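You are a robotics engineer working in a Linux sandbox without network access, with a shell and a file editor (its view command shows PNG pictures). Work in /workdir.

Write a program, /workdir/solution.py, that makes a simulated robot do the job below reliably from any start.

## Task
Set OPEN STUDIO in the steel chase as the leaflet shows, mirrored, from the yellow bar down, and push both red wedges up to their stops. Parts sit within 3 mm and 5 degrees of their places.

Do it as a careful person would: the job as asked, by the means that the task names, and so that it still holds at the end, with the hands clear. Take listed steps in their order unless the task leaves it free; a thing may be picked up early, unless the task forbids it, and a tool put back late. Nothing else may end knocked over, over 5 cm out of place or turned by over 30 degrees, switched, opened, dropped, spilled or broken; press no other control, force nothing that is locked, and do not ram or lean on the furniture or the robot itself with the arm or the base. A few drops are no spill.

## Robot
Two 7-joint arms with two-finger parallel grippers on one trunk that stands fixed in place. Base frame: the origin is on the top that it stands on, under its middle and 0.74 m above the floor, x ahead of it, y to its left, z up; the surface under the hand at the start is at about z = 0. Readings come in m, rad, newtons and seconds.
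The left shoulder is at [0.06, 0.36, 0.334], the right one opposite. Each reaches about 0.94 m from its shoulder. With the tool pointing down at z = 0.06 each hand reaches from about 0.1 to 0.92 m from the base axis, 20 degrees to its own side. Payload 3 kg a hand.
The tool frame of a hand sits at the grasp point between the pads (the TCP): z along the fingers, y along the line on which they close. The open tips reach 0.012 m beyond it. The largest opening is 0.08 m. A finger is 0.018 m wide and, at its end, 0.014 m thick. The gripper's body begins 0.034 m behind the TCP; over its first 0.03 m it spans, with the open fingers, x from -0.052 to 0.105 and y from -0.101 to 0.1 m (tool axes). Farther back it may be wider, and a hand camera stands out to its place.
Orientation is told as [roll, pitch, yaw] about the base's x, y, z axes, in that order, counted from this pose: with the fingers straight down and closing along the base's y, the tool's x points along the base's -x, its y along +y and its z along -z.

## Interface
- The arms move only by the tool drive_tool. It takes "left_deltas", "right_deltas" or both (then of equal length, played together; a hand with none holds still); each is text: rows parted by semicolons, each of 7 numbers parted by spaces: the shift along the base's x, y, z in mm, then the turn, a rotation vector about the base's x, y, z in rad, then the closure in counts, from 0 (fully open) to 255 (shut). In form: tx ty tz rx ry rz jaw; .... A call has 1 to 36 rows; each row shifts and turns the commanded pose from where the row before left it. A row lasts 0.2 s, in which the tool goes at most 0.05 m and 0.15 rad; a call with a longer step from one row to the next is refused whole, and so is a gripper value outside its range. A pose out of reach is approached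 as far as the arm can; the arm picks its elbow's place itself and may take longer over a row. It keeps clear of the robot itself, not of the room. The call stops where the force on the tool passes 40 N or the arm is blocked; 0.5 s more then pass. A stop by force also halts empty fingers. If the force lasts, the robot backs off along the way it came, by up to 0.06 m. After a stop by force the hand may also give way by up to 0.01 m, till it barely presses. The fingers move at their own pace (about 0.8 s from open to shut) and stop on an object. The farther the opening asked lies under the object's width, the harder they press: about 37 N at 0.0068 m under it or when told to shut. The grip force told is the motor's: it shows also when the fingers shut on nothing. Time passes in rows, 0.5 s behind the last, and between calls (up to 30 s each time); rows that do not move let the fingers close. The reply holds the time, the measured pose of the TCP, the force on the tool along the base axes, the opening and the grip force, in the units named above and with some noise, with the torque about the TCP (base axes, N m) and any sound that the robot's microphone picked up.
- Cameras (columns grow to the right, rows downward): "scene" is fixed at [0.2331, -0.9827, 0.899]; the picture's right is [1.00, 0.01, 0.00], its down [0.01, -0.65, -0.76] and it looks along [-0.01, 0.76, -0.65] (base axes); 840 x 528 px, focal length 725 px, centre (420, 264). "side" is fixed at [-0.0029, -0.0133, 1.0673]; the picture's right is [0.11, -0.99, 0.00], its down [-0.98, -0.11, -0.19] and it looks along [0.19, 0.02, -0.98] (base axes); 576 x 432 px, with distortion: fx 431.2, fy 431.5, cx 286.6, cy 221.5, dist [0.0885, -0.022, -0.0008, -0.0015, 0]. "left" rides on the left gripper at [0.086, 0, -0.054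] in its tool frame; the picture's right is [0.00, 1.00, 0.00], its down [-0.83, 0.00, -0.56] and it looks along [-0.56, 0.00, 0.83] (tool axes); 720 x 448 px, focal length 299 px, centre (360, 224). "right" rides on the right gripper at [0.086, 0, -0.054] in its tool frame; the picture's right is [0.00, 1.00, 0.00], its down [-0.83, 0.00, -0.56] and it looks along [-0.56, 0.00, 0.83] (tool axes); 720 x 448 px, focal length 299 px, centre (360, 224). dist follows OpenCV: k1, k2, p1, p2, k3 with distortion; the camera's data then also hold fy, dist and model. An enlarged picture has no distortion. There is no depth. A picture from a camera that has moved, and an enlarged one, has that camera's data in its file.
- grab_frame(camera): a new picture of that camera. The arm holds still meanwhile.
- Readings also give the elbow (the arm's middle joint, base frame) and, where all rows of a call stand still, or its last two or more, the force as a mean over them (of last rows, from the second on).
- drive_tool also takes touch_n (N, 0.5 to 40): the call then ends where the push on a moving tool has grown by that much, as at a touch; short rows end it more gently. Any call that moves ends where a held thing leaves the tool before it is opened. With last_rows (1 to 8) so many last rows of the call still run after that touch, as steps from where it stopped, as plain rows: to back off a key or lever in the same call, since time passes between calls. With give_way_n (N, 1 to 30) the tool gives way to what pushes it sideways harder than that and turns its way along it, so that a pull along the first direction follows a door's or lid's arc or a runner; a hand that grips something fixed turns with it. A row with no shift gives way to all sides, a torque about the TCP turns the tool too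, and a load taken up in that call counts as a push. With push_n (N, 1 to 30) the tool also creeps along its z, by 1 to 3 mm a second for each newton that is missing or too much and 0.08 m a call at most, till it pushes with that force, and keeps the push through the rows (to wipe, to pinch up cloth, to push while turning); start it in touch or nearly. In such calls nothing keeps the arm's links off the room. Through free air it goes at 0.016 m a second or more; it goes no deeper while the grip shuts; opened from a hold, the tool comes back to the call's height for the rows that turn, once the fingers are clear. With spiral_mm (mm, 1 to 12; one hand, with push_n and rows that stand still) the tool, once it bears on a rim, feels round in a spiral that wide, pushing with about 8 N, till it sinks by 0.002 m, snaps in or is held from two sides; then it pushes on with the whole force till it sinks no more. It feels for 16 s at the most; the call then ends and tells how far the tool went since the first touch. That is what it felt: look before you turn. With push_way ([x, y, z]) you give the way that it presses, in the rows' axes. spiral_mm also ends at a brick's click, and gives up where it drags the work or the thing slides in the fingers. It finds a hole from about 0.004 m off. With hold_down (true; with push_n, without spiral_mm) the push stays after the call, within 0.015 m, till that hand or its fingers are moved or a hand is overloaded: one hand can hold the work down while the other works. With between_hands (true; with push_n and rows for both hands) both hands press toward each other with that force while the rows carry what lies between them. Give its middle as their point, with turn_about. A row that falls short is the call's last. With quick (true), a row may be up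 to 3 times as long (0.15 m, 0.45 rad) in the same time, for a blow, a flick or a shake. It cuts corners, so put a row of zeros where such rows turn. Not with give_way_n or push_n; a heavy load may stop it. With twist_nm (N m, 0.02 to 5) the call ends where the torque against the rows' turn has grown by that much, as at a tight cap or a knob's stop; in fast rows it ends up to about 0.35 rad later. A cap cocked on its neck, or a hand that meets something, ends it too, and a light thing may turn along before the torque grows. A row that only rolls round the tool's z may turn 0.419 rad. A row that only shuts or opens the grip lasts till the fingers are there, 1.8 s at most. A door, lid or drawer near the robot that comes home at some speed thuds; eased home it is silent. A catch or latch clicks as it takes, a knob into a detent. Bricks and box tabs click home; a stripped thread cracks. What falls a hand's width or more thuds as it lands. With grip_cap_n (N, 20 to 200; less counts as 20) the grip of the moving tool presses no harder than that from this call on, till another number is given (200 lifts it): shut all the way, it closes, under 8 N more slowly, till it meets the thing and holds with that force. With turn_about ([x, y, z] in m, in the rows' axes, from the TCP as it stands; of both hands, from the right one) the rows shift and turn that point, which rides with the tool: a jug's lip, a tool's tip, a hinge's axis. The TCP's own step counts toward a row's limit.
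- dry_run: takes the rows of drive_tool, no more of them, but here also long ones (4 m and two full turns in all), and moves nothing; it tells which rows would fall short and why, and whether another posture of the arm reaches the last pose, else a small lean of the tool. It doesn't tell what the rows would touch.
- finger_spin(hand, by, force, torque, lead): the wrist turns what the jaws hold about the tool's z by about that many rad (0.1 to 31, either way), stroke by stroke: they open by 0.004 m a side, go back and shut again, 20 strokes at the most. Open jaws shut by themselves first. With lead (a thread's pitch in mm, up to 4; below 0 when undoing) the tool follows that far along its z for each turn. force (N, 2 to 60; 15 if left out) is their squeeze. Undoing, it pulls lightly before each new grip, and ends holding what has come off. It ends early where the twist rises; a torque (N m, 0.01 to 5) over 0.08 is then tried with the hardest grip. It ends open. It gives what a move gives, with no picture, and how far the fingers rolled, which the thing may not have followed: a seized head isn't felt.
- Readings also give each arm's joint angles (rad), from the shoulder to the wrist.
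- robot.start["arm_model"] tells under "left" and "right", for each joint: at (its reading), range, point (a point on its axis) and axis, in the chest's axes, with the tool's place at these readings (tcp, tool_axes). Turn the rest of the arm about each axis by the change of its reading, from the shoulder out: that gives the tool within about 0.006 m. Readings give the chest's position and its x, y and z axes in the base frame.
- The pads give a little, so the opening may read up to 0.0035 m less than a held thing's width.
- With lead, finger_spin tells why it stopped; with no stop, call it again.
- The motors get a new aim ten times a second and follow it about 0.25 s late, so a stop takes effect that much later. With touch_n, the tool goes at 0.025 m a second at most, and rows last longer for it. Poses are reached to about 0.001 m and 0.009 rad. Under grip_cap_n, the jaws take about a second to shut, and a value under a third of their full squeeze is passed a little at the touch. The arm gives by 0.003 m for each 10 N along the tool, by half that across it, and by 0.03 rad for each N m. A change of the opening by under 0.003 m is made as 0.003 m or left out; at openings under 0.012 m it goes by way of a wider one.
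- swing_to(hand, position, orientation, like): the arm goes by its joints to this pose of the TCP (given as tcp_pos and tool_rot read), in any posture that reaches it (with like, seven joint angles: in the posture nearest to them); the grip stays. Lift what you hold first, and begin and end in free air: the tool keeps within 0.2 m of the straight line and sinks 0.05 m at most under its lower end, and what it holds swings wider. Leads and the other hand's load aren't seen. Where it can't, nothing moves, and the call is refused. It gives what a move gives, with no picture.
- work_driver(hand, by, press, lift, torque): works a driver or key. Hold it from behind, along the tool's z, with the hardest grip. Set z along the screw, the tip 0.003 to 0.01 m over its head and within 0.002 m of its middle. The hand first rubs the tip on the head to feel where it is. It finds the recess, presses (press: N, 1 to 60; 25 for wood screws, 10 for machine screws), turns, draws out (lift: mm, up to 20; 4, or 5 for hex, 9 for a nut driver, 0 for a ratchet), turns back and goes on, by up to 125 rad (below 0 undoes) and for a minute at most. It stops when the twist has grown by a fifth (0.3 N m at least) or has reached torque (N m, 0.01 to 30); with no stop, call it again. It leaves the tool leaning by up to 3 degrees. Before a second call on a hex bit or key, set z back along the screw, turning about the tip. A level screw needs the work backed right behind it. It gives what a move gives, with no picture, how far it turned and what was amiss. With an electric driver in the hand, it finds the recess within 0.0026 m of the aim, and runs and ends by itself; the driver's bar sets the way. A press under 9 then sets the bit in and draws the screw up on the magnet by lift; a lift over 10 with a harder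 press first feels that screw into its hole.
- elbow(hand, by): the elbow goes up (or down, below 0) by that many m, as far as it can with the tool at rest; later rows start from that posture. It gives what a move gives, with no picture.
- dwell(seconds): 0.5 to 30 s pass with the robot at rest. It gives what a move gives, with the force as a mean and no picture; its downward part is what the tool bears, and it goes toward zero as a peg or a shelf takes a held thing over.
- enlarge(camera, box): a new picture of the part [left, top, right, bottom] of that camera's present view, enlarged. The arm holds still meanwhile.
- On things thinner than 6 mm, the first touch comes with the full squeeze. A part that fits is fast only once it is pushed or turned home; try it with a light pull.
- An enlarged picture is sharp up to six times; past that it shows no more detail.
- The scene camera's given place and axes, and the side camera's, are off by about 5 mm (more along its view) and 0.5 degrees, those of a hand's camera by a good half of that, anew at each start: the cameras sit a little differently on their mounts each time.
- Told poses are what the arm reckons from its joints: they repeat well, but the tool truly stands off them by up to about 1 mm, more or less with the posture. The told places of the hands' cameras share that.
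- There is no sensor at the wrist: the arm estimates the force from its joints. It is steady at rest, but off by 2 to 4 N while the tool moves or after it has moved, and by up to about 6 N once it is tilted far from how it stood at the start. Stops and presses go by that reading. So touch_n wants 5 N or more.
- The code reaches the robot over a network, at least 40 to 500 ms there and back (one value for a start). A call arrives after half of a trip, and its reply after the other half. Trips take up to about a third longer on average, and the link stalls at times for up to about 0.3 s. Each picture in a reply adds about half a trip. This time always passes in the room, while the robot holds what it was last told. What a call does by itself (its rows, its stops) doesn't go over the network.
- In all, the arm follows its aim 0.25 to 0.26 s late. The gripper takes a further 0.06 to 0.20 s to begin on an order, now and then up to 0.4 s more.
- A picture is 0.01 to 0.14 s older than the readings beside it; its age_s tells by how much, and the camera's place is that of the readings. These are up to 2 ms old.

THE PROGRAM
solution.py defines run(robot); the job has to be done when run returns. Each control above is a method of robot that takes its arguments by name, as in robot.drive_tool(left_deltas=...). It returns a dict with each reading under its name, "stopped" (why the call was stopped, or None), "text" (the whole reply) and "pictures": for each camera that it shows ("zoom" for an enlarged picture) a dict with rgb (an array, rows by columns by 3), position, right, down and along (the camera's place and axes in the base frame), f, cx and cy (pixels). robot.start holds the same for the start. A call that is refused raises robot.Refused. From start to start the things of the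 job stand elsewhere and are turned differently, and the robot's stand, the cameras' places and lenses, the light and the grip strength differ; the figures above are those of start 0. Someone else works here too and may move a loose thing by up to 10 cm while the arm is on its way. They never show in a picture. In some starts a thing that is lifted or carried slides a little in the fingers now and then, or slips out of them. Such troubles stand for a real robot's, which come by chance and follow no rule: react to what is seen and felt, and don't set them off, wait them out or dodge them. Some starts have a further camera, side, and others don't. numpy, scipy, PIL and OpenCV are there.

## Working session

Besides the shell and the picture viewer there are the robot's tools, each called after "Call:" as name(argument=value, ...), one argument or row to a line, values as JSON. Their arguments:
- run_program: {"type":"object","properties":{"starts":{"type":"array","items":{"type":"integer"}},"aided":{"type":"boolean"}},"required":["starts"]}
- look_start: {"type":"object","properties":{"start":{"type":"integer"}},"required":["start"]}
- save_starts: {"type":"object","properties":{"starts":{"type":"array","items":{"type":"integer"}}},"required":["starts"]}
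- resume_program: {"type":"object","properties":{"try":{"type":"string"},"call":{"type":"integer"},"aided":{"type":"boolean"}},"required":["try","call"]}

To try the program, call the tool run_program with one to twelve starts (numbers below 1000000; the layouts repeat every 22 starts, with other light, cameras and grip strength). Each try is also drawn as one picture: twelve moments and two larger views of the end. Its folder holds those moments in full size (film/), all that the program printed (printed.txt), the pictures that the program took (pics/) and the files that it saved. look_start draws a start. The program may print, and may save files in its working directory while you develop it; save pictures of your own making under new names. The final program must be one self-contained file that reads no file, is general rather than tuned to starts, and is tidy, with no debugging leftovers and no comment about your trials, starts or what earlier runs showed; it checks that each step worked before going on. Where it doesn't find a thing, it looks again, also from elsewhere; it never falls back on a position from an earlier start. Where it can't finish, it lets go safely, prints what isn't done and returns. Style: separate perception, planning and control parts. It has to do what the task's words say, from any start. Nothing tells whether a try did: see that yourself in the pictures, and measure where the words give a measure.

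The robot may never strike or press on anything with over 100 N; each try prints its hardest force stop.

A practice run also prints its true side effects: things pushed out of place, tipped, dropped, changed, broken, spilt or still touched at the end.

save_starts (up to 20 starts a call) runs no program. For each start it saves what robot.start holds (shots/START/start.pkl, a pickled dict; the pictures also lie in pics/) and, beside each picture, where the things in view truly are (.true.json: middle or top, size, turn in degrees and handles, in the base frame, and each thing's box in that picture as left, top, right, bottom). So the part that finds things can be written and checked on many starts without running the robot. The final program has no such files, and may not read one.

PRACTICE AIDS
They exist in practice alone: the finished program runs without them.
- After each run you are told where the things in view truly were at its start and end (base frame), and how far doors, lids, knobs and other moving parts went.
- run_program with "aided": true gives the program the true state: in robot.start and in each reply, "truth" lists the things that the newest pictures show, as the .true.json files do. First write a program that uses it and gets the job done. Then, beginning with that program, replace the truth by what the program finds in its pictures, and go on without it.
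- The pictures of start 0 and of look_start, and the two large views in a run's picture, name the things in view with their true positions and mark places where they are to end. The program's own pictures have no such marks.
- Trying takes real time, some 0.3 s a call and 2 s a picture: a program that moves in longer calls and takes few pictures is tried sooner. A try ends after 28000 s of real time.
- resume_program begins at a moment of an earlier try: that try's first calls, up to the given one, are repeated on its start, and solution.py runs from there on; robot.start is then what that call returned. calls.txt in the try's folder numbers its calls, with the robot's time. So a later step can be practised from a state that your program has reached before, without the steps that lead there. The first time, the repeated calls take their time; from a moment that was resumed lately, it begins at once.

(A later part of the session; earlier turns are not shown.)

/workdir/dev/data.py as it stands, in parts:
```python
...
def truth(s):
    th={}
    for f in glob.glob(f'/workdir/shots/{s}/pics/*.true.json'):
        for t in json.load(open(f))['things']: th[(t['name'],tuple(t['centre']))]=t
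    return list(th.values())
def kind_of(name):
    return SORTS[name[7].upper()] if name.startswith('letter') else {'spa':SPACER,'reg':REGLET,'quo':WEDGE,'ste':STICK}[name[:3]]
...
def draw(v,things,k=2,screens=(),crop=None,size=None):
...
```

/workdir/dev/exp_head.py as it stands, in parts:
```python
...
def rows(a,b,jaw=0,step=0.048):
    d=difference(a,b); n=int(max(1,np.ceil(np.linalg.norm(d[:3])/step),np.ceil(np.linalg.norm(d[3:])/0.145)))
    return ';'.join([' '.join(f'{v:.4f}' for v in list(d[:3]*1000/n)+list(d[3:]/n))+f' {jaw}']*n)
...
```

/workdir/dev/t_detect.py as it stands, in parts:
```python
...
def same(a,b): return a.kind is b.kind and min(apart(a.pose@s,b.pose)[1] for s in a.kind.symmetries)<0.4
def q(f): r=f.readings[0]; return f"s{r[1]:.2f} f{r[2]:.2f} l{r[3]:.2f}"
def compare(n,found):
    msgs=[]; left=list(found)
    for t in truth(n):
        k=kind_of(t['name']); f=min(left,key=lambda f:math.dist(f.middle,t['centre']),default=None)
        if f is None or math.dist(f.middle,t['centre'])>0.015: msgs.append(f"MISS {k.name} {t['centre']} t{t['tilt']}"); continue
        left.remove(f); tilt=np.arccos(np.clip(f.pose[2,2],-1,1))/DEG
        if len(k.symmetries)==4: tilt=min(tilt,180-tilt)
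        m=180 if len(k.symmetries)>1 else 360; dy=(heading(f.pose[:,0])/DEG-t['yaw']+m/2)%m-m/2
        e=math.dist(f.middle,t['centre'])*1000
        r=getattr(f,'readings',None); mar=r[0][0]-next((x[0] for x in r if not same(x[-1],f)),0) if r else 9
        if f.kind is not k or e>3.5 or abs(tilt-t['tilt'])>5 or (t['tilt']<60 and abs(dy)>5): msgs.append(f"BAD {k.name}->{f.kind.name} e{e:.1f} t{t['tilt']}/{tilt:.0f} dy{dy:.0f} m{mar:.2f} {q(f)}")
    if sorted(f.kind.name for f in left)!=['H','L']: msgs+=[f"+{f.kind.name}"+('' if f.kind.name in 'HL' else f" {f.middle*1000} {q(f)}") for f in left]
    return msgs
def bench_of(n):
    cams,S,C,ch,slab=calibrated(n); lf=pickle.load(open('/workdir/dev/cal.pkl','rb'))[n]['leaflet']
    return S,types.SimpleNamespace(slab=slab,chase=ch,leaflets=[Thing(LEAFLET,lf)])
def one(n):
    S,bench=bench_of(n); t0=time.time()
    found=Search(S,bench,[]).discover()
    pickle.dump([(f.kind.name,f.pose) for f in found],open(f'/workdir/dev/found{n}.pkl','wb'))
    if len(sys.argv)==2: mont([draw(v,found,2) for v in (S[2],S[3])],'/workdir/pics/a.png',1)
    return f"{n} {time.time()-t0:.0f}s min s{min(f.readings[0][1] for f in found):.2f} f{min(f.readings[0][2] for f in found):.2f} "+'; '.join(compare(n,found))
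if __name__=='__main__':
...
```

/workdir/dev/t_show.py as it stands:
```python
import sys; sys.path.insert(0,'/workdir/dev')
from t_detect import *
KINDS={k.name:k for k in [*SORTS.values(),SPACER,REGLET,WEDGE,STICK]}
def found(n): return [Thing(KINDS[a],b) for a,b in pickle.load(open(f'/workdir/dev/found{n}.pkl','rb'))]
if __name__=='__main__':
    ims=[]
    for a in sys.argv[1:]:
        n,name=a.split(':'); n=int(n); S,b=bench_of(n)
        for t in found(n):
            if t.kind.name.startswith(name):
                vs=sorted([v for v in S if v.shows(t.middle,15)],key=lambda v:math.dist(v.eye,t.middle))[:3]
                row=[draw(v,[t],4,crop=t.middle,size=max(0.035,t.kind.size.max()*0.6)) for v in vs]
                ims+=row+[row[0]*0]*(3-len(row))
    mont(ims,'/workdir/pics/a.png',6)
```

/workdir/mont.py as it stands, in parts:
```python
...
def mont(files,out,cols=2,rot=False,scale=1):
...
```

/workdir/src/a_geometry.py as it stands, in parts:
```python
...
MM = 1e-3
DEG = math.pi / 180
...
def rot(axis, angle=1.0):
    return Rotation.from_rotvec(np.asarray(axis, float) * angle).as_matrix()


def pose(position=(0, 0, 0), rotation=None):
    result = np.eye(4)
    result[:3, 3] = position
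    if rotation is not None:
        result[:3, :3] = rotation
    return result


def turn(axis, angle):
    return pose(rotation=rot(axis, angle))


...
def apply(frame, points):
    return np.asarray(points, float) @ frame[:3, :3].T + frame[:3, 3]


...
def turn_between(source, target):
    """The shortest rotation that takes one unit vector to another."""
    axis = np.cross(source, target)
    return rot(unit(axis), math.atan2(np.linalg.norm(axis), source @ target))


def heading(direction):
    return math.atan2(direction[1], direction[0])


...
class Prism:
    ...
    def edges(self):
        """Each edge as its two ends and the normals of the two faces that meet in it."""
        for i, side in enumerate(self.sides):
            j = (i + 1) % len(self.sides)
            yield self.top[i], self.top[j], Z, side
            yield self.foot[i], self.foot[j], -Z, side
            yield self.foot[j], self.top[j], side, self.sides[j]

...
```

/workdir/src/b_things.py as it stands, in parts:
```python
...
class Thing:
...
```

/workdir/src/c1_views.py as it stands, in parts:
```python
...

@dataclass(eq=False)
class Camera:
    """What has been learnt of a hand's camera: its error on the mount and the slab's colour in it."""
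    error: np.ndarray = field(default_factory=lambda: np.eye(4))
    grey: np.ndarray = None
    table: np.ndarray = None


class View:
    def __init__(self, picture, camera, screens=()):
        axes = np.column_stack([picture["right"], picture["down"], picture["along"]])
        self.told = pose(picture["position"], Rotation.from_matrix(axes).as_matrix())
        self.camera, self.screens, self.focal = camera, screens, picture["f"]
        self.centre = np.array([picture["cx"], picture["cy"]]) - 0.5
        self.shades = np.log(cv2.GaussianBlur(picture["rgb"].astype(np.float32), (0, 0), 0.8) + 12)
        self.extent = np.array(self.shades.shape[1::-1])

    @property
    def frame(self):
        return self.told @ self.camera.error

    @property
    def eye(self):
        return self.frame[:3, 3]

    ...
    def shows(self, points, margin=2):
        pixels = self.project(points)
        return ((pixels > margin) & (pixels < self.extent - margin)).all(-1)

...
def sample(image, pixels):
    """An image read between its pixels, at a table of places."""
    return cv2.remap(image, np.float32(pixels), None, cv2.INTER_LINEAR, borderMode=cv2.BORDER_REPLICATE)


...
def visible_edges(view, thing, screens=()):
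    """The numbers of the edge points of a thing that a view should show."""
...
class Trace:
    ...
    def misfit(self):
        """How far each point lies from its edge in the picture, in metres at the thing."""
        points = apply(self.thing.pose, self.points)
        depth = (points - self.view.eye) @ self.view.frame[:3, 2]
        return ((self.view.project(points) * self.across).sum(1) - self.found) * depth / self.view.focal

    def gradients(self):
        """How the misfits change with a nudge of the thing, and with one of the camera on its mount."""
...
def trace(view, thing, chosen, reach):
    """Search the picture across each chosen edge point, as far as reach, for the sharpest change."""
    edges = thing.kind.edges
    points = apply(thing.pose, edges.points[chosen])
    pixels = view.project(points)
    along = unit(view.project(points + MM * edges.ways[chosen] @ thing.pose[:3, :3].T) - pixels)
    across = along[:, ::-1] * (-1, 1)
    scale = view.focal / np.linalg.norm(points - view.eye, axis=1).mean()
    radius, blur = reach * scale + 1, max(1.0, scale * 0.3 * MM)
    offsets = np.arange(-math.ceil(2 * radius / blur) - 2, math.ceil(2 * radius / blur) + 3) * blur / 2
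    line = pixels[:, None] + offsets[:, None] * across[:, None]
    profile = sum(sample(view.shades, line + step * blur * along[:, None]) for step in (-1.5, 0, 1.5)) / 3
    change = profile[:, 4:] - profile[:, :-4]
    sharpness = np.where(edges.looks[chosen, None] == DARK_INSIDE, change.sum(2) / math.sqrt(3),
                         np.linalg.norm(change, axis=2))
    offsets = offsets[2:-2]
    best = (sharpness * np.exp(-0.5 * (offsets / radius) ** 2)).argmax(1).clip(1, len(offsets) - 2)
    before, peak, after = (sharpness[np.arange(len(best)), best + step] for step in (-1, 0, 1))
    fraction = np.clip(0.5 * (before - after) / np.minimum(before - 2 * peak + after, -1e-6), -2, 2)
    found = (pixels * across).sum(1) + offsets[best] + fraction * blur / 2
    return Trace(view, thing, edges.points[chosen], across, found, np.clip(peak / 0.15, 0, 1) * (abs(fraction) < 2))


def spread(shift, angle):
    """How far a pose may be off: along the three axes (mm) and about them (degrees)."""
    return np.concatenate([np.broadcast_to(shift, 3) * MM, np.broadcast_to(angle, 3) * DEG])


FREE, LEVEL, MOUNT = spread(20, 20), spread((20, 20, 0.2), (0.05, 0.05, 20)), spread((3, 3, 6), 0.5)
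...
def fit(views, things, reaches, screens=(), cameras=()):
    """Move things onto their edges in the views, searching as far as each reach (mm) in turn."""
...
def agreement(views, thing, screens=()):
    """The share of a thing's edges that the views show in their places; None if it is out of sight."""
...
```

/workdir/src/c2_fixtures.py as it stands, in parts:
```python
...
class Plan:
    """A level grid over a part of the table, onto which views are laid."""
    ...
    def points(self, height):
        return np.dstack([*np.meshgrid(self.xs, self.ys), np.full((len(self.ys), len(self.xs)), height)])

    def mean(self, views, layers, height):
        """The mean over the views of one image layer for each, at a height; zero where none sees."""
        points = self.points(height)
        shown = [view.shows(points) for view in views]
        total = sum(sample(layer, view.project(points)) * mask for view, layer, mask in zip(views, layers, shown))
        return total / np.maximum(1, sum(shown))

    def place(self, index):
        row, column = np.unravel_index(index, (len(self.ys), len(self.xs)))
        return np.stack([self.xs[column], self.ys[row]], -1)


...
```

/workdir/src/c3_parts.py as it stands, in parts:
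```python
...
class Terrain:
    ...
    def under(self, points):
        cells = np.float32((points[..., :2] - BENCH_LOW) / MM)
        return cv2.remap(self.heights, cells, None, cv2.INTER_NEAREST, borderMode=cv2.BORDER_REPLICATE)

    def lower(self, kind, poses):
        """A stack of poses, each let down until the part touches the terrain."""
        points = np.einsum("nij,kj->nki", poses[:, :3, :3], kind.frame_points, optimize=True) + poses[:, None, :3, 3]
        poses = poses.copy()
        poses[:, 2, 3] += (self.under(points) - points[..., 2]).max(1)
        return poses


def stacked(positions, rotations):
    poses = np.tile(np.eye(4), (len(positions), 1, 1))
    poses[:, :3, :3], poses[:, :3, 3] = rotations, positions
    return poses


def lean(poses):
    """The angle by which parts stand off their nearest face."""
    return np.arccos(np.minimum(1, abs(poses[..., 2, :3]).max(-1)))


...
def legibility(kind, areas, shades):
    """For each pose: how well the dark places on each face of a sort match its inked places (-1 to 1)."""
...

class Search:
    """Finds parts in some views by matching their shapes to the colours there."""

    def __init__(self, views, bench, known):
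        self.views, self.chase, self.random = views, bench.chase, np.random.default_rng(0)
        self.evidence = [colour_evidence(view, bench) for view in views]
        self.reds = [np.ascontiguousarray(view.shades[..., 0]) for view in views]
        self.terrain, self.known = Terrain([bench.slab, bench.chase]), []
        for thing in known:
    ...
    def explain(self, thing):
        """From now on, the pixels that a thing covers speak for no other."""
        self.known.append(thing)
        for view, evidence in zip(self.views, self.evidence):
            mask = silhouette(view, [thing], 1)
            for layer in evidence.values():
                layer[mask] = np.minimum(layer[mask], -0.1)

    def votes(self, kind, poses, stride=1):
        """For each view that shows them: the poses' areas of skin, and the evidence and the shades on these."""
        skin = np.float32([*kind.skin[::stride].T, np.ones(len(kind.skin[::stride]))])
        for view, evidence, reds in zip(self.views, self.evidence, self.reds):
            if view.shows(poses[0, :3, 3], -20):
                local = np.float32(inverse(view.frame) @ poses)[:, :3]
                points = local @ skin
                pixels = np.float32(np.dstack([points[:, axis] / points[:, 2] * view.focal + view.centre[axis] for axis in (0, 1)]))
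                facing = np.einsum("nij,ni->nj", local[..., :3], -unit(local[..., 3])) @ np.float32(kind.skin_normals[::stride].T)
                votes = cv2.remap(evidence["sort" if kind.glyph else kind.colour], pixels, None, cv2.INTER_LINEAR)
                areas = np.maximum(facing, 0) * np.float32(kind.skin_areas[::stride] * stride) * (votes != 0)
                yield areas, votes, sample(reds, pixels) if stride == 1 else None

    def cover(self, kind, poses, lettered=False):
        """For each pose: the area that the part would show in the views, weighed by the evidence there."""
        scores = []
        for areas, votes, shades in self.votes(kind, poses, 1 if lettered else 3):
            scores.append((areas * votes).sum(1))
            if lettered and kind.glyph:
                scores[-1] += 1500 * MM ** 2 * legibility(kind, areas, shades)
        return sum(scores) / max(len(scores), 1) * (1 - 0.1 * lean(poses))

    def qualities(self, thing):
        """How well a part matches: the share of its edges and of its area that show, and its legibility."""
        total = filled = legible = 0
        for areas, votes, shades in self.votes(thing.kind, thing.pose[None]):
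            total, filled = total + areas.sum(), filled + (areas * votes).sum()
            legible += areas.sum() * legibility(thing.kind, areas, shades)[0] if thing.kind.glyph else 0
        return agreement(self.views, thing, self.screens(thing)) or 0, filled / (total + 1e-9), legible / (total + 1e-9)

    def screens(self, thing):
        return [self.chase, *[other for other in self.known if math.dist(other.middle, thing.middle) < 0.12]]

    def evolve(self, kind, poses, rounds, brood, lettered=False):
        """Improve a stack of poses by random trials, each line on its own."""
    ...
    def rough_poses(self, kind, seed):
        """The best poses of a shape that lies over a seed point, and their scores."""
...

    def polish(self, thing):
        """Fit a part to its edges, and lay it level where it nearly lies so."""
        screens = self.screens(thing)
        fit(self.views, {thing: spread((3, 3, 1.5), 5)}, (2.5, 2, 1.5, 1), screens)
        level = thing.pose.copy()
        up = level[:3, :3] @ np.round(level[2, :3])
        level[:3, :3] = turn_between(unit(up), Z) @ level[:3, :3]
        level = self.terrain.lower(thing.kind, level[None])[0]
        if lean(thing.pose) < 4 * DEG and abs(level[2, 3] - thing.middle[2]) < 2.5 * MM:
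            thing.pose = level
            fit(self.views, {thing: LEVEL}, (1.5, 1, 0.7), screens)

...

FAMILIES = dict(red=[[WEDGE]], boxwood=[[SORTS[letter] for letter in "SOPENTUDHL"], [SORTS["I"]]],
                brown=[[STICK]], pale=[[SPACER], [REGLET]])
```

View /workdir/pics/a.png

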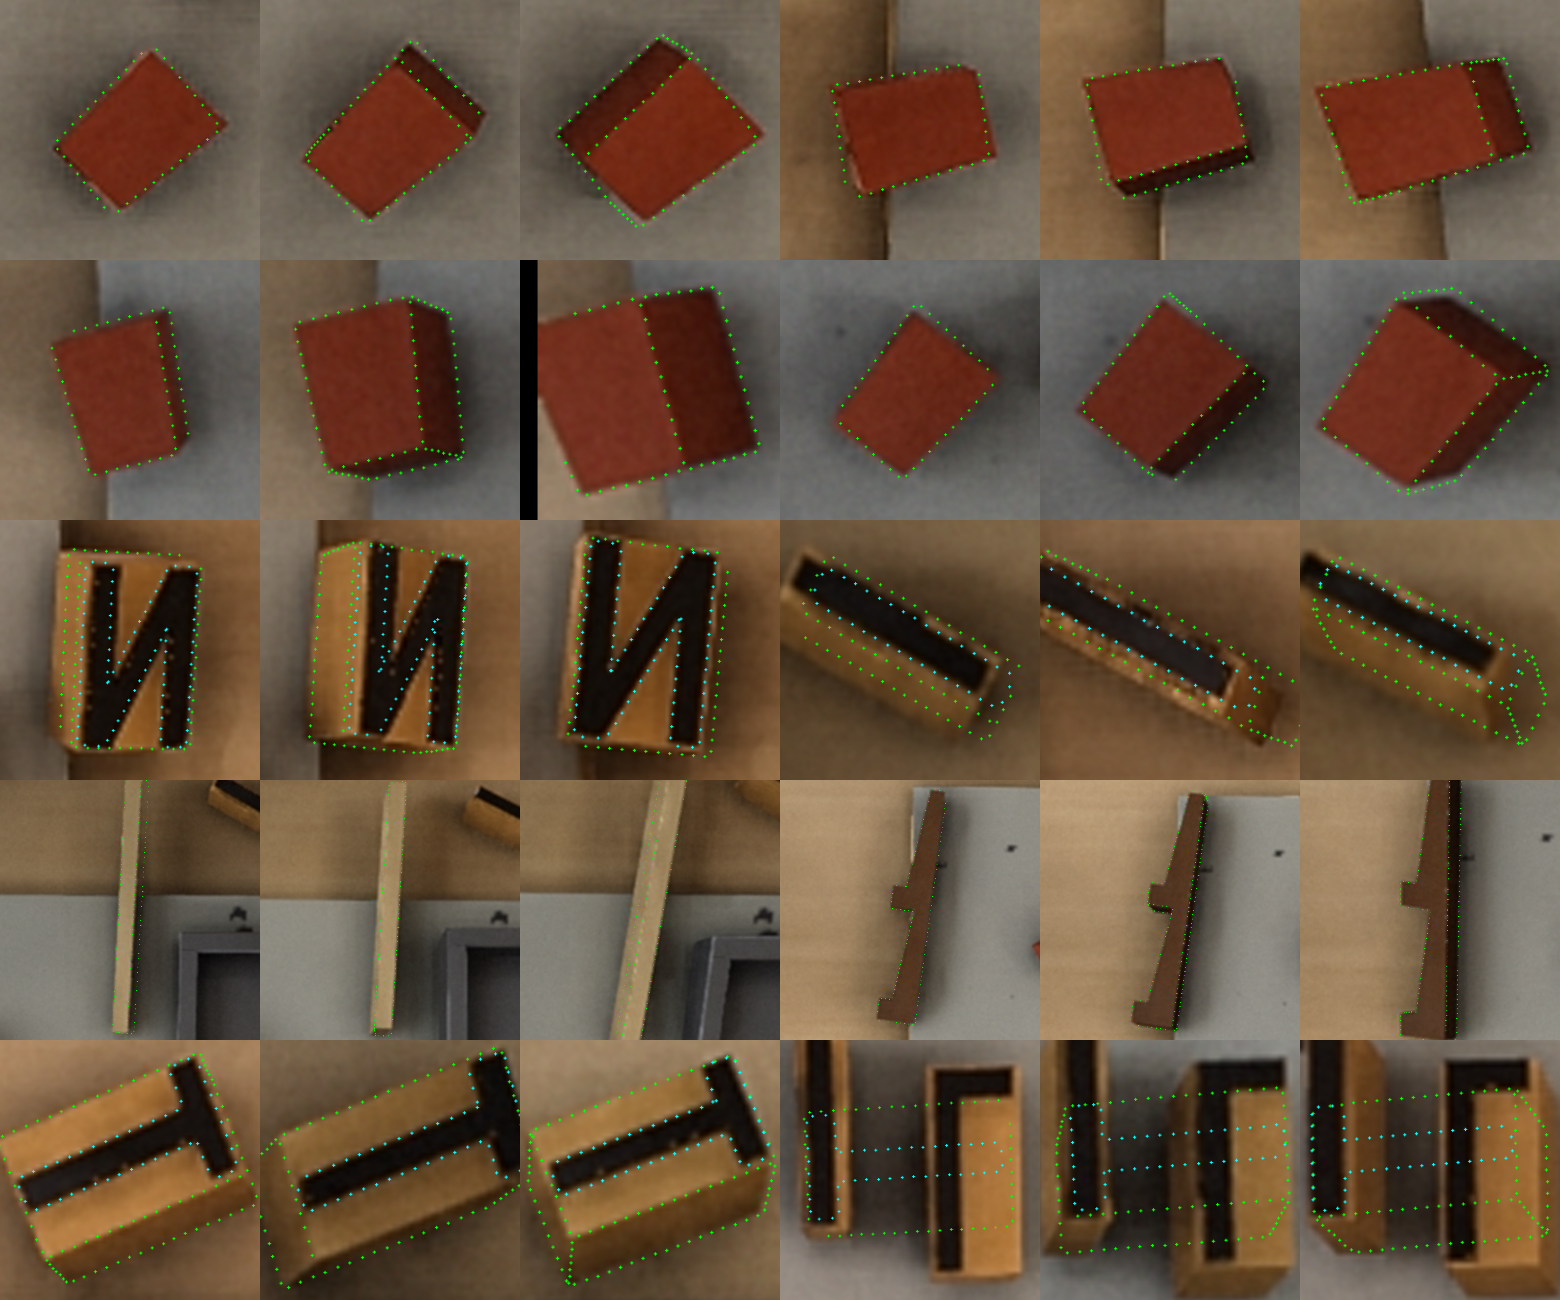

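```bash
cd /workdir && python3 - <<'EOF'
p='/workdir/src/c1_views.py'; s=open(p).read()
s=s.replace('''        self.shades = np.log(cv2.GaussianBlur(picture["rgb"].astype(np.float32), (0, 0), 0.8) + 12)
''','''        self.levels = cv2.GaussianBlur(picture["rgb"].astype(np.float32), (0, 0), 0.8) + 12
        self.shades = np.log(self.levels)
''')
s=s.replace('''    profile = sum(sample(view.shades, line + step * blur * along[:, None]) for step in (-1.5, 0, 1.5)) / 3
    change = profile[:, 4:] - profile[:, :-4]
''','''    profile = sum(sample(view.levels, line + step * blur * along[:, None]) for step in (-1.5, 0, 1.5))
    change = (profile[:, 4:] - profile[:, :-4]) / profile.mean(1, keepdims=True)
''')
open(p,'w').write(s)
p='/workdir/src/c3_parts.py'; s=open(p).read()
a=s.index('    def polish'); b=s.index('FAMILIES = ')
s=s[:a]+'''    def reading(self, thing):
        """How well a part matches the views."""
        total, filled, legible = 1e-9, 0, 0
        for areas, votes, shades in self.votes(thing.kind, thing.pose[None]):
            total, filled = total + areas.sum(), filled + (areas * votes).sum()
            legible += areas.sum() * legibility(thing.kind, areas, shades)[0] if thing.kind.glyph else 0
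        return Reading(thing, self.cover(thing.kind, thing.pose[None])[0],
                       agreement(self.views, thing, self.screens(thing)) or 0, filled / total, legible / total)

    def polished(self, kind, rough):
        """A part fitted to its edges: lying level if that matches well, else at any slant."""
        level = Thing(kind, self.terrain.lower(kind, levelled(rough)[None])[0])
        fit(self.views, {level: LEVEL}, (3, 2.5, 2, 1.5, 1, 0.7), self.screens(level))
        readings = [self.reading(level)]
        if readings[0].edges < 0.6 or self.terrain.uneven(level):
            slanted = Thing(kind, rough.copy())
            fit(self.views, {slanted: spread((3, 3, 1.5), 8)}, (3, 2.5, 2, 1.5, 1, 0.7), self.screens(slanted))
            readings.append(self.reading(slanted))
        return max(readings, key=lambda reading: reading.merit + 0.06 * (reading.thing is level))

    def readings(self, kinds, rough):
        """What may lie at a rough pose: each of some kinds, on each of its long faces and either way round."""
        axis = np.eye(3)[np.argmax(kinds[0].size)]
        turns = [rot(axis, quarter * math.pi / 2) @ end for quarter in range(4) for end in (np.eye(3), rot(Z, math.pi))]
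        trials = []
        for kind in kinds:
            distinct = []
            for turned in turns:
                if not any(np.allclose(turned, other @ symmetry[:3, :3]) for other in distinct for symmetry in kind.symmetries):
                    distinct.append(turned)
            poses = self.terrain.lower(kind, np.array([rough @ pose(rotation=turned) for turned in distinct]))
            trials += [(score, kind, found) for found, score in zip(*self.evolve(kind, poses, (1.5, 1), 8, True))]
        trials.sort(key=lambda trial: -trial[0])
        return [self.polished(kind, self.evolve(kind, found[None], (2, 1.5, 1, 0.7), 30, True)[0][0])
                for _, kind, found in trials[:8]]

    def identify(self, colour, seed):
        """The readings of the part of some colour that lies over a seed point."""
        roughs = [(*self.rough_poses(group[0], seed), group) for group in FAMILIES[colour]]
        most = max(scores[0] for _, scores, _ in roughs)
        return [reading for poses, scores, group in roughs if scores[0] > max(0.75 * most, 100 * MM ** 2)
                for reading in self.readings(group, poses[0])]

    def seeds(self, colour):
        """Places where a colour shows that no known part explains, strongest first."""
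        plan = Plan(BENCH_LOW, BENCH_HIGH, 2 * MM)
        tried = np.zeros((len(plan.ys), len(plan.xs)), np.uint8)
        for _ in range(40):
            layers = [np.maximum(evidence[colour], 0) for evidence in self.evidence]
            peaks = cv2.GaussianBlur(np.float32(plan.mean(self.views, layers, 0.02)), (0, 0), 3) * (1 - tried)
            if peaks.max() < 0.22:
                return
            cv2.circle(tried, np.unravel_index(peaks.argmax(), peaks.shape)[::-1], 8, 1, -1)
            yield plan.place(peaks.argmax())

    def discover(self):
        """The parts in the views that aren't known yet: first the plain cases, then the doubtful ones."""
        found = []
        for least_edges, least_fill in ((0.62, 0.3), (0.5, 0.2)):
            for colour in FAMILIES:
                for seed in self.seeds(colour):
                    readings = self.identify(colour, seed)
                    best = likeliest(readings)
                    if best and best.edges > least_edges and best.fill > least_fill:
                        best.thing.readings = readings
                        found.append(best.thing)
                        self.explain(best.thing)
        return found


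'''+s[b:]
a=s.index('    def qualities'); b=s.index('    def screens')
s=s[:a]+s[b:]
s=s.replace('''class Search:''','''@dataclass
class Reading:
    """A guess at a part: the area of its colour, the shares of its edges and skin that show, its legibility."""
    thing: Thing
    area: float
    edges: float
    fill: float
    legibility: float

    @property
    def merit(self):
        return 0.5 * math.log(max(self.area / MM ** 2, 1)) + self.edges + self.legibility


def likeliest(readings):
    """The best of some readings; its thing notes how far each kind fell behind it."""
    best = max(readings, key=lambda reading: reading.merit, default=None)
    for reading in sorted(readings, key=lambda reading: reading.merit):
        best.thing.merits[reading.thing.kind] = reading.merit - best.merit
    return best


class Search:''')
s=s.replace('''def stacked(''','''    def uneven(self, thing):
        """Whether there is a step in the ground under a part."""
        return np.ptp(self.under(apply(thing.pose, thing.kind.frame_points * 1.1)[None])) > MM


def stacked(''').replace('''        return poses


    def uneven''','''        return poses

    def uneven''')
s=s.replace('''ROLLS = ''','''def levelled(frame):
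    """A pose turned onto its nearest face."""
    axis = np.argmax(abs(frame[2, :3]))
    return pose(frame[:3, 3], turn_between(frame[:3, axis] * np.sign(frame[2, axis]), Z) @ frame[:3, :3])


ROLLS = ''',1)
open(p,'w').write(s)
p='/workdir/dev/t_detect.py'; s=open(p).read()
s=s.replace('''def q(f): r=f.readings[0]; return f"s{r[1]:.2f} f{r[2]:.2f} l{r[3]:.2f}"''','''def R(f): return next(r for r in f.readings if r.thing is f)
def q(f): r=R(f); return f"s{r.edges:.2f} f{r.fill:.2f} l{r.legibility:.2f}"''')
s=s.replace("mar=r[0][0]-next((x[0] for x in r if not same(x[-1],f)),0) if r else 9","mar=R(f).merit-max((x.merit for x in r if not same(x.thing,f)),default=0)")
s=s.replace("min(f.readings[0][1] for f in found)","min(R(f).edges for f in found)").replace("min(f.readings[0][2] for f in found)","min(R(f).fill for f in found)")
open(p,'w').write(s)
EOF
OMP_NUM_THREADS=1 python3 dev/t_detect.py
```

```text
0 19s min s0.71 f0.40 BAD T->P e2.8 t90/90 dy138 m0.03 s0.72 f0.79 l0.55; BAD wedge->wedge e2.8 t21/158 dy-8 m0.13 s0.84 f0.87 l0.00
1 21s min s0.72 f0.55 
2 18s min s0.68 f0.64 BAD wedge->wedge e3.8 t0/180 dy-6 m0.00 s0.70 f0.82 l0.00
3 34s min s0.60 f0.59 BAD P->I e4.8 t90/90 dy16 m0.00 s0.67 f0.98 l0.76; BAD wedge->wedge e2.3 t0/180 dy-7 m0.02 s0.79 f0.89 l0.00; +H; +I [226.75 116.39  25.41] s0.60 f0.82 l0.61
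4 17s min s0.69 f0.60 
5 16s min s0.71 f0.52 
6 18s min s0.72 f0.41 
7 27s min s0.60 f0.46 BAD P->U e3.9 t90/90 dy72 m0.06 s0.60 f0.96 l0.61
8 28s min s0.67 f0.48 BAD N->D e1.9 t90/90 dy15 m0.04 s0.75 f0.99 l0.54
9 19s min s0.68 f0.65 
10 17s min s0.69 f0.47 BAD T->E e2.4 t90/90 dy-57 m0.01 s0.69 f0.90 l0.49
11 17s min s0.74 f0.62 
12 23s min s0.64 f0.38 BAD foot stick->foot stick e13.5 t0/0 dy0 m0.07 s0.64 f0.41 l0.00
13 16s min s0.70 f0.48 
14 16s min s0.67 f0.65 
15 17s min s0.70 f0.57 
16 15s min s0.74 f0.64 
17 15s min s0.62 f0.55 
18 23s min s0.68 f0.47 BAD E->L e3.2 t13/13 dy0 m0.27 s0.82 f0.86 l0.45; BAD S->U e2.3 t90/90 dy33 m0.02 s0.73 f0.92 l0.57; BAD T->L e3.5 t90/90 dy46 m0.01 s0.68 f0.98 l0.54
19 15s min s0.68 f0.58 BAD wedge->wedge e2.6 t27/153 dy-9 m0.01 s0.86 f0.90 l0.00
20 21s min s0.72 f0.62 BAD wedge->wedge e1.2 t33/146 dy-7 m0.00 s0.86 f0.87 l0.00; BAD wedge->wedge e3.4 t0/180 dy-8 m0.00 s0.85 f0.87 l0.00
21 15s min s0.71 f0.51 BAD O->N e1.1 t90/90 dy36 m0.08 s0.75 f0.88 l0.49
```

```bash
cd /workdir && cat > dev/t_dims.py <<'EOF'
import sys; sys.path.insert(0,'/workdir/dev')
from t_show import *
from collections import defaultdict
acc=defaultdict(lambda:[0,0])
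def faces_of(kind,ch):
    e=kind.edges; return e.first[ch],e.second[ch]
for n in range(22):
    S,b=bench_of(n); F=found(n)
    for t in F:
        if t.pose[2,2]<0.999 and len(t.kind.symmetries)<4 or lean(t.pose)>0.02: continue
        k=t.kind; N=k.body.normals; rows=[];res=[];w=[]
        for v in S:
            ch=visible_edges(v,t,F+[b.chase]); ch=ch[k.edges.looks[ch]==0]
            if not len(ch): continue
            tr=trace(v,t,ch,1.2*MM); g,_=tr.gradients(); out=g[:,:3]@t.pose[:3,:3]
            f1,f2=faces_of(k,ch); A=np.zeros((len(ch),len(N)))
            pts=k.edges.points[ch]
            on=abs(pts@N.T-k.body.offsets)<1e-6
            for f in (f1,f2):
                A+=((f@N.T>0.9999)&on)*(out*f).sum(1)[:,None]
            m=tr.misfit(); rows.append(np.hstack([A,g[:,[0,1,5]]])); res.append(m); w.append(tr.strength/(1+(m/0.0005)**2))
        A=np.vstack(rows);m=np.concatenate(res);w=np.concatenate(w)
        H=A.T@(A*w[:,None]);p=-A.T@(m*w); nn=len(N)
        K=H[:nn,nn:]@np.linalg.inv(H[nn:,nn:])
        acc[k.name][0]+=H[:nn,:nn]-K@H[nn:,:nn]; acc[k.name][1]+=p[:nn]-K@p[nn:]
for name,(H,p) in acc.items():
    print(name,np.linalg.solve(H+np.eye(len(p))*3,p)*1000)
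EOF
python3 dev/t_dims.py; python3 dev/t_show.py 18:L 12:foot 20:wedge 2:wedge
```

```text
wedge [ 0.04 -0.48 -0.12  0.25  0.19 -0.47]
E [-0.11 -0.14 -0.11 -0.14  0.35  0.07]
L [-0.08 -0.24 -0.08 -0.24  0.53 -0.13]
H [-0.14 -0.03 -0.14 -0.03  0.64  0.26]
U [-0.1  -0.22 -0.1  -0.22  0.24  0.09]
D [-0.17 -0.22 -0.14 -0.23  0.28  0.1 ]
O [-0.1  -0.19 -0.1  -0.19  0.22  0.02]
S [-0.1  -0.09 -0.1  -0.08  0.04 -0.12]
I [-0.07 -0.23 -0.07 -0.23 -0.06  0.13]
foot stick [ 0.   -0.07 -0.02 -0.09  0.07 -0.02 -0.07 -0.09  0.13  0.19  0.07 -0.52]
spacing block [-0.06 -0.11 -0.06 -0.02 -0.18  0.06]
reglet [-0.06 -0.05 -0.02 -0.05  0.08 -0.12]
N [-0.14 -0.35 -0.14 -0.35  0.4   0.11]
T [-0.07 -0.07 -0.07 -0.05  0.27 -0.16]
P [-0.13 -0.22 -0.14 -0.22  0.4   0.08]
```

View /workdir/pics/a.png

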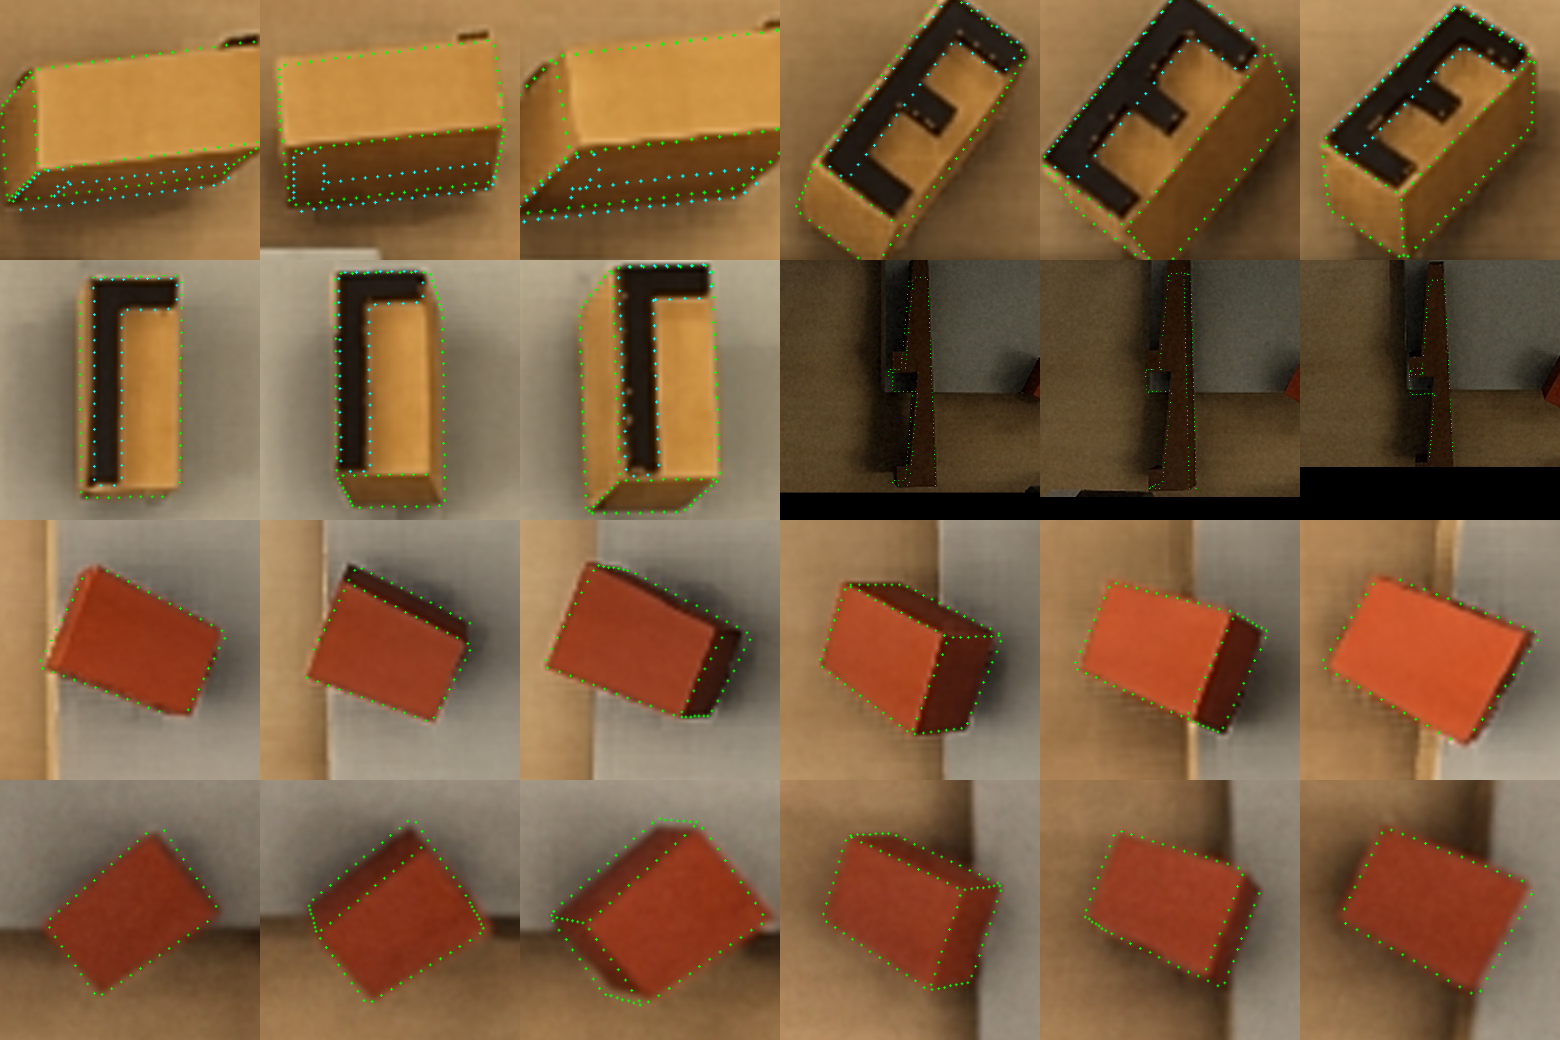

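```bash
cd /workdir && cat > dev/t_one.py <<'EOF'
import sys; sys.path.insert(0,'/workdir/dev')
from t_show import *
n=int(sys.argv[1]); S,b=bench_of(n); se=Search(S,b,[]); ims=[]
for t in truth(n):
    if t['name'].startswith(sys.argv[2]):
        print(t['centre'],t['yaw'],t['tilt'])
        k=kind_of(t['name']); rs=se.identify(k.colour,np.array(t['centre'][:2]))
        rs.sort(key=lambda r:-r.merit)
        for r in rs[:5]: print('  ',r.thing.kind.name,r.thing.middle*1000,f'{heading(r.thing.pose[:,0])/DEG:.0f}',r.thing.pose[2,:3],f'{r.area*1e6:.0f} {r.edges:.2f} {r.fill:.2f} {r.legibility:.2f} {r.merit:.2f}')
        for r in rs[:2]:
            vs=sorted([v for v in S if v.shows(r.thing.middle,15)],key=lambda v:math.dist(v.eye,r.thing.middle))[:3]
            row=[draw(v,[r.thing],4,crop=np.array(t['centre']),size=max(0.028,k.size.max()*0.6)) for v in vs]
            ims+=row+[row[0]*0]*(3-len(row))
mont(ims,'/workdir/pics/a.png',6)
EOF
python3 dev/t_one.py 2 quo
```

```text
[0.324, -0.216, 0.017] -113.0 22
   wedge [ 323.57 -218.38   18.61] -113 [-0.34 -0.12  0.93] 1006 0.86 0.92 0.00 4.32
   wedge [ 321.26 -217.37   18.96] -120 [-0.33  0.18 -0.93] 1049 0.78 0.92 0.00 4.26
   wedge [ 323.53 -218.22   18.85] 67 [ 0.35 -0.13 -0.93] 926 0.68 0.85 0.00 4.10
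   wedge [ 321.82 -217.29   19.59] 71 [0.36 0.07 0.93] 888 0.66 0.85 0.00 4.05
   wedge [ 322.92 -218.2    19.49] -117 [-0.23  0.94  0.25] 939 0.57 0.90 0.00 3.99
[0.456, -0.075, 0.023] -50.0 0
   wedge [454.16 -78.35  23.22] -56 [ 0.  0. -1.] 1073 0.70 0.82 0.00 4.19
   wedge [456.2  -76.95  23.29] -50 [-0. -0.  1.] 925 0.77 0.84 0.00 4.19
   wedge [456.32 -76.66  23.29] 130 [-0.  0. -1.] 973 0.62 0.77 0.00 4.06
   wedge [453.99 -77.58  22.75] -54 [ 0.   -0.98 -0.18] 1001 0.57 0.83 0.00 4.03
   wedge [454.09 -78.3   26.18] 130 [0. 1. 0.] 975 0.57 0.84 0.00 4.01
```

View /workdir/pics/a.png

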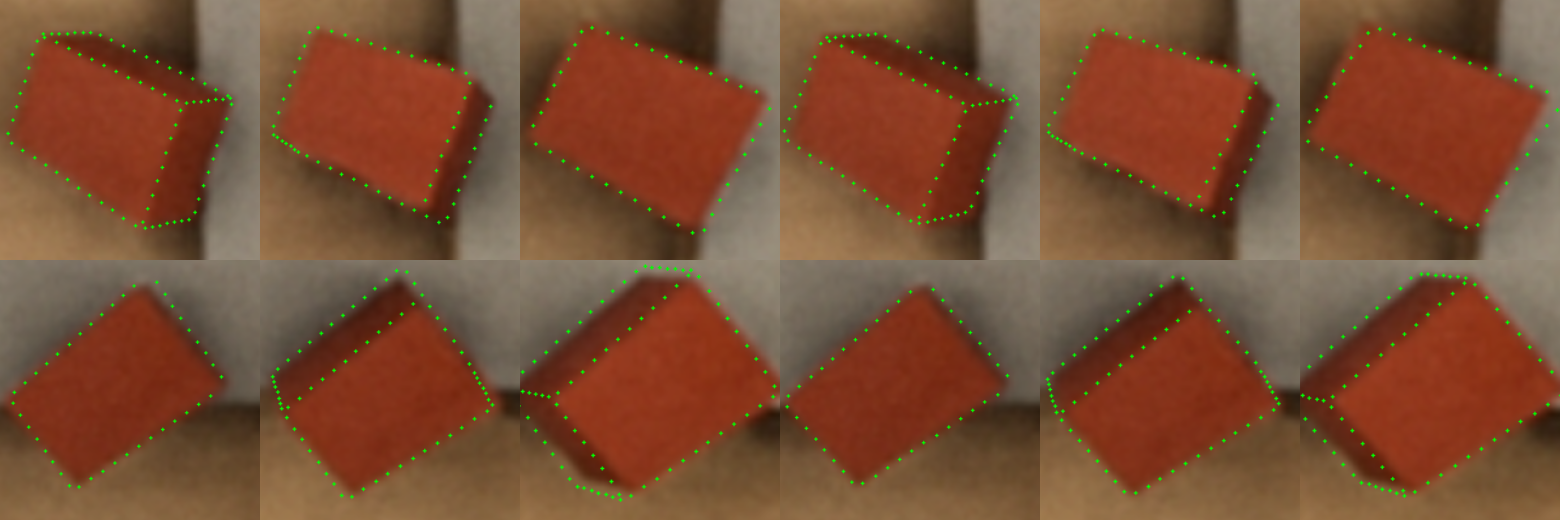

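```bash
cd /workdir && python3 - <<'EOF'
p='/workdir/src/c3_parts.py'; s=open(p).read()
a=s.index('        scores = []\n'); b=s.index('    def screens')
s=s[:a]+'''        total = 0
        for areas, votes, shades in self.votes(kind, poses, 1 if lettered else 3):
            total += (areas * votes).sum(1)
            if lettered and kind.glyph:
                total += areas.sum(1) * legibility(kind, areas, shades)
        return total * (1 - 0.1 * lean(poses))

'''+s[b:]
s=s.replace("if view.shows(poses[0, :3, 3], -20):","if view.shows(poses[0, :3, 3], -kind.size.max() / 2 * view.focal / view.eye[2]):")
s=s.replace("return 0.5 * math.log(max(self.area / MM ** 2, 1))","return 0.4 * math.log(max(self.area / MM ** 2, 1))")
s=s.replace('''        return [reading for poses, scores, group in roughs if scores[0] > max(0.75 * most, 100 * MM ** 2)
                for reading in self.readings(group, poses[0])]
''','''        readings = [reading for poses, scores, group in roughs if scores[0] > max(0.75 * most, 200 * MM ** 2)
                    for reading in self.readings(group, poses[0])]
        return readings + self.second_readings(likeliest(readings).thing) if readings else []

    def second_readings(self, thing):
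        """Further readings that start from a good one: as other kinds, other ways up or farther along."""
        if thing.kind.size.max() > 0.1:
            return [self.polished(thing.kind, thing.pose @ pose(along * MM * X)) for along in (-14, -9, -4, 4, 9, 14)]
        return self.readings(next(group for group in FAMILIES[thing.kind.colour] if thing.kind in group), thing.pose)
''')
open(p,'w').write(s)
EOF
OMP_NUM_THREADS=1 python3 dev/t_detect.py
```

```text
0 23s min s0.71 f0.40 BAD T->P e2.8 t90/90 dy142 m0.04 s0.72 f0.79 l0.55
1 30s min s0.72 f0.55 
2 24s min s0.68 f0.64 
3 30s min s0.64 f0.59 BAD P->I e5.3 t90/89 dy-96 m0.04 s0.69 f0.97 l0.76; +I [226.42 113.33  24.02] s0.64 f0.76 l0.62; +H
4 26s min s0.70 f0.60 
5 25s min s0.72 f0.52 
6 27s min s0.72 f0.41 
7 44s min s0.60 f0.46 BAD P->U e3.9 t90/90 dy70 m0.05 s0.60 f0.96 l0.61
8 47s min s0.67 f0.48 
9 32s min s0.68 f0.65 
10 28s min s0.69 f0.47 BAD T->E e2.4 t90/90 dy-63 m0.00 s0.69 f0.90 l0.49
11 29s min s0.74 f0.62 BAD U->O e1.5 t90/90 dy11 m0.01 s0.77 f0.91 l0.70
12 34s min s0.74 f0.38 
13 25s min s0.70 f0.48 
14 23s min s0.67 f0.65 
15 25s min s0.70 f0.57 BAD foot stick->foot stick e3.8 t0/1 dy0 m0.38 s0.91 f0.87 l0.00
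16 25s min s0.75 f0.64 
17 25s min s0.65 f0.55 BAD P->E e2.9 t90/90 dy18 m0.02 s0.65 f0.97 l0.70
18 40s min s0.68 f0.47 BAD S->U e2.3 t90/90 dy34 m0.02 s0.74 f0.92 l0.57; BAD T->P e1.9 t90/90 dy-106 m0.03 s0.75 f0.97 l0.48
19 25s min s0.68 f0.58 
20 35s min s0.72 f0.62 
21 23s min s0.72 f0.51 BAD O->N e1.1 t90/90 dy36 m0.00 s0.75 f0.88 l0.49
```

```bash
cd /workdir && python3 - <<'EOF'
p='/workdir/src/c3_parts.py'; s=open(p).read()
a=s.index('    def readings(self'); b=s.index('    def seeds')
s=s[:a]+'''    def readings(self, kinds, roughs):
        """What may lie at some rough poses: each of some kinds, on each long face and either way round."""
        trials = []
        for kind in kinds:
            poses = np.array([rough @ turned for rough in roughs for turned in long_turns(kind)])
            poses, scores = self.evolve(kind, self.terrain.lower(kind, poses), (1.5, 1), 8, True)
            trials += [(score, kind, found) for found, score in zip(poses, scores)]
        trials.sort(key=lambda trial: -trial[0])
        return [self.polished(kind, self.evolve(kind, found[None], (2, 1.5, 1, 0.7), 30, True)[0][0])
                for _, kind, found in trials[:8]]

    def rival_readings(self, thing):
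        """Readings that start from a good one: as another kind, another way up or a little aside."""
        if thing.kind.size.max() > 0.1:
            return [self.polished(thing.kind, thing.pose @ pose(along * MM * X)) for along in (-14, -9, -4, 4, 9, 14)]
        asides = (0, -8, 8) if thing.kind is SORTS["I"] else (0,)
        return self.readings(SORTS.values() if thing.kind.glyph else [thing.kind],
                             [thing.pose @ pose(aside * MM * X) for aside in asides])

    def identify(self, colour, seed):
        """The readings of the part of some colour that lies over a seed point."""
        roughs = [(*self.rough_poses(group[0], seed), group) for group in FAMILIES[colour]]
        most = max(scores[0] for _, scores, _ in roughs)
        readings = [reading for poses, scores, group in roughs if scores[0] > max(0.75 * most, 200 * MM ** 2)
                    for reading in self.readings(group, poses[:1])]
        best = likeliest(readings)
        return readings + self.rival_readings(best.thing) if best and not best.beyond_doubt else readings

'''+s[b:]
s=s.replace('''ROLLS = ''','''def long_turns(kind):
    """The different poses of a kind that leave its long axis in line."""
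    distinct = []
    for quarter, end in itertools.product(range(4), (0, math.pi)):
        turned = turn(np.eye(3)[np.argmax(kind.size)], quarter * math.pi / 2) @ turn(Z, end)
        if not any(np.allclose(turned, other @ symmetry) for other in distinct for symmetry in kind.symmetries):
            distinct.append(turned)
    return distinct


ROLLS = ''',1)
s=s.replace('''

def likeliest''','''
    @property
    def beyond_doubt(self):
        """Whether this is a broad sort whose letter shows plainly."""
        return self.edges > 0.7 and self.legibility > 0.65 and self.thing.pose[2, 2] > 0.7 and self.thing.kind is not SORTS["I"]


def likeliest''',1)
open(p,'w').write(s)
EOF
OMP_NUM_THREADS=1 python3 dev/t_detect.py
```

```text
0 19s min s0.71 f0.40 BAD T->P e2.8 t90/90 dy137 m0.04 s0.72 f0.79 l0.55
1 27s min s0.72 f0.55 
2 19s min s0.68 f0.64 
3 19s min s0.69 f0.59 BAD P->I e5.3 t90/89 dy-96 m0.04 s0.69 f0.97 l0.76
4 18s min s0.70 f0.60 
5 17s min s0.72 f0.52 
6 20s min s0.72 f0.41 
7 41s min s0.59 f0.46 BAD P->U e3.9 t90/90 dy69 m0.05 s0.59 f0.96 l0.61
8 42s min s0.67 f0.48 
9 25s min s0.68 f0.65 
10 24s min s0.69 f0.47 BAD T->E e2.4 t90/90 dy-49 m0.00 s0.69 f0.90 l0.49
11 26s min s0.74 f0.62 BAD U->O e1.5 t90/90 dy8 m0.01 s0.77 f0.91 l0.70
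12 31s min s0.74 f0.38 
13 20s min s0.70 f0.48 
14 19s min s0.67 f0.65 
15 20s min s0.70 f0.57 BAD foot stick->foot stick e3.8 t0/1 dy0 m0.38 s0.91 f0.87 l0.00
16 22s min s0.75 f0.64 
17 23s min s0.65 f0.55 BAD P->E e2.9 t90/90 dy18 m0.01 s0.65 f0.97 l0.70
18 40s min s0.68 f0.47 BAD S->U e2.2 t90/90 dy60 m0.02 s0.73 f0.92 l0.58; BAD T->P e1.9 t90/90 dy-112 m0.03 s0.75 f0.98 l0.48
19 24s min s0.69 f0.58 
20 34s min s0.73 f0.62 
21 21s min s0.71 f0.51 BAD O->N e1.1 t90/90 dy36 m0.01 s0.75 f0.88 l0.49
```

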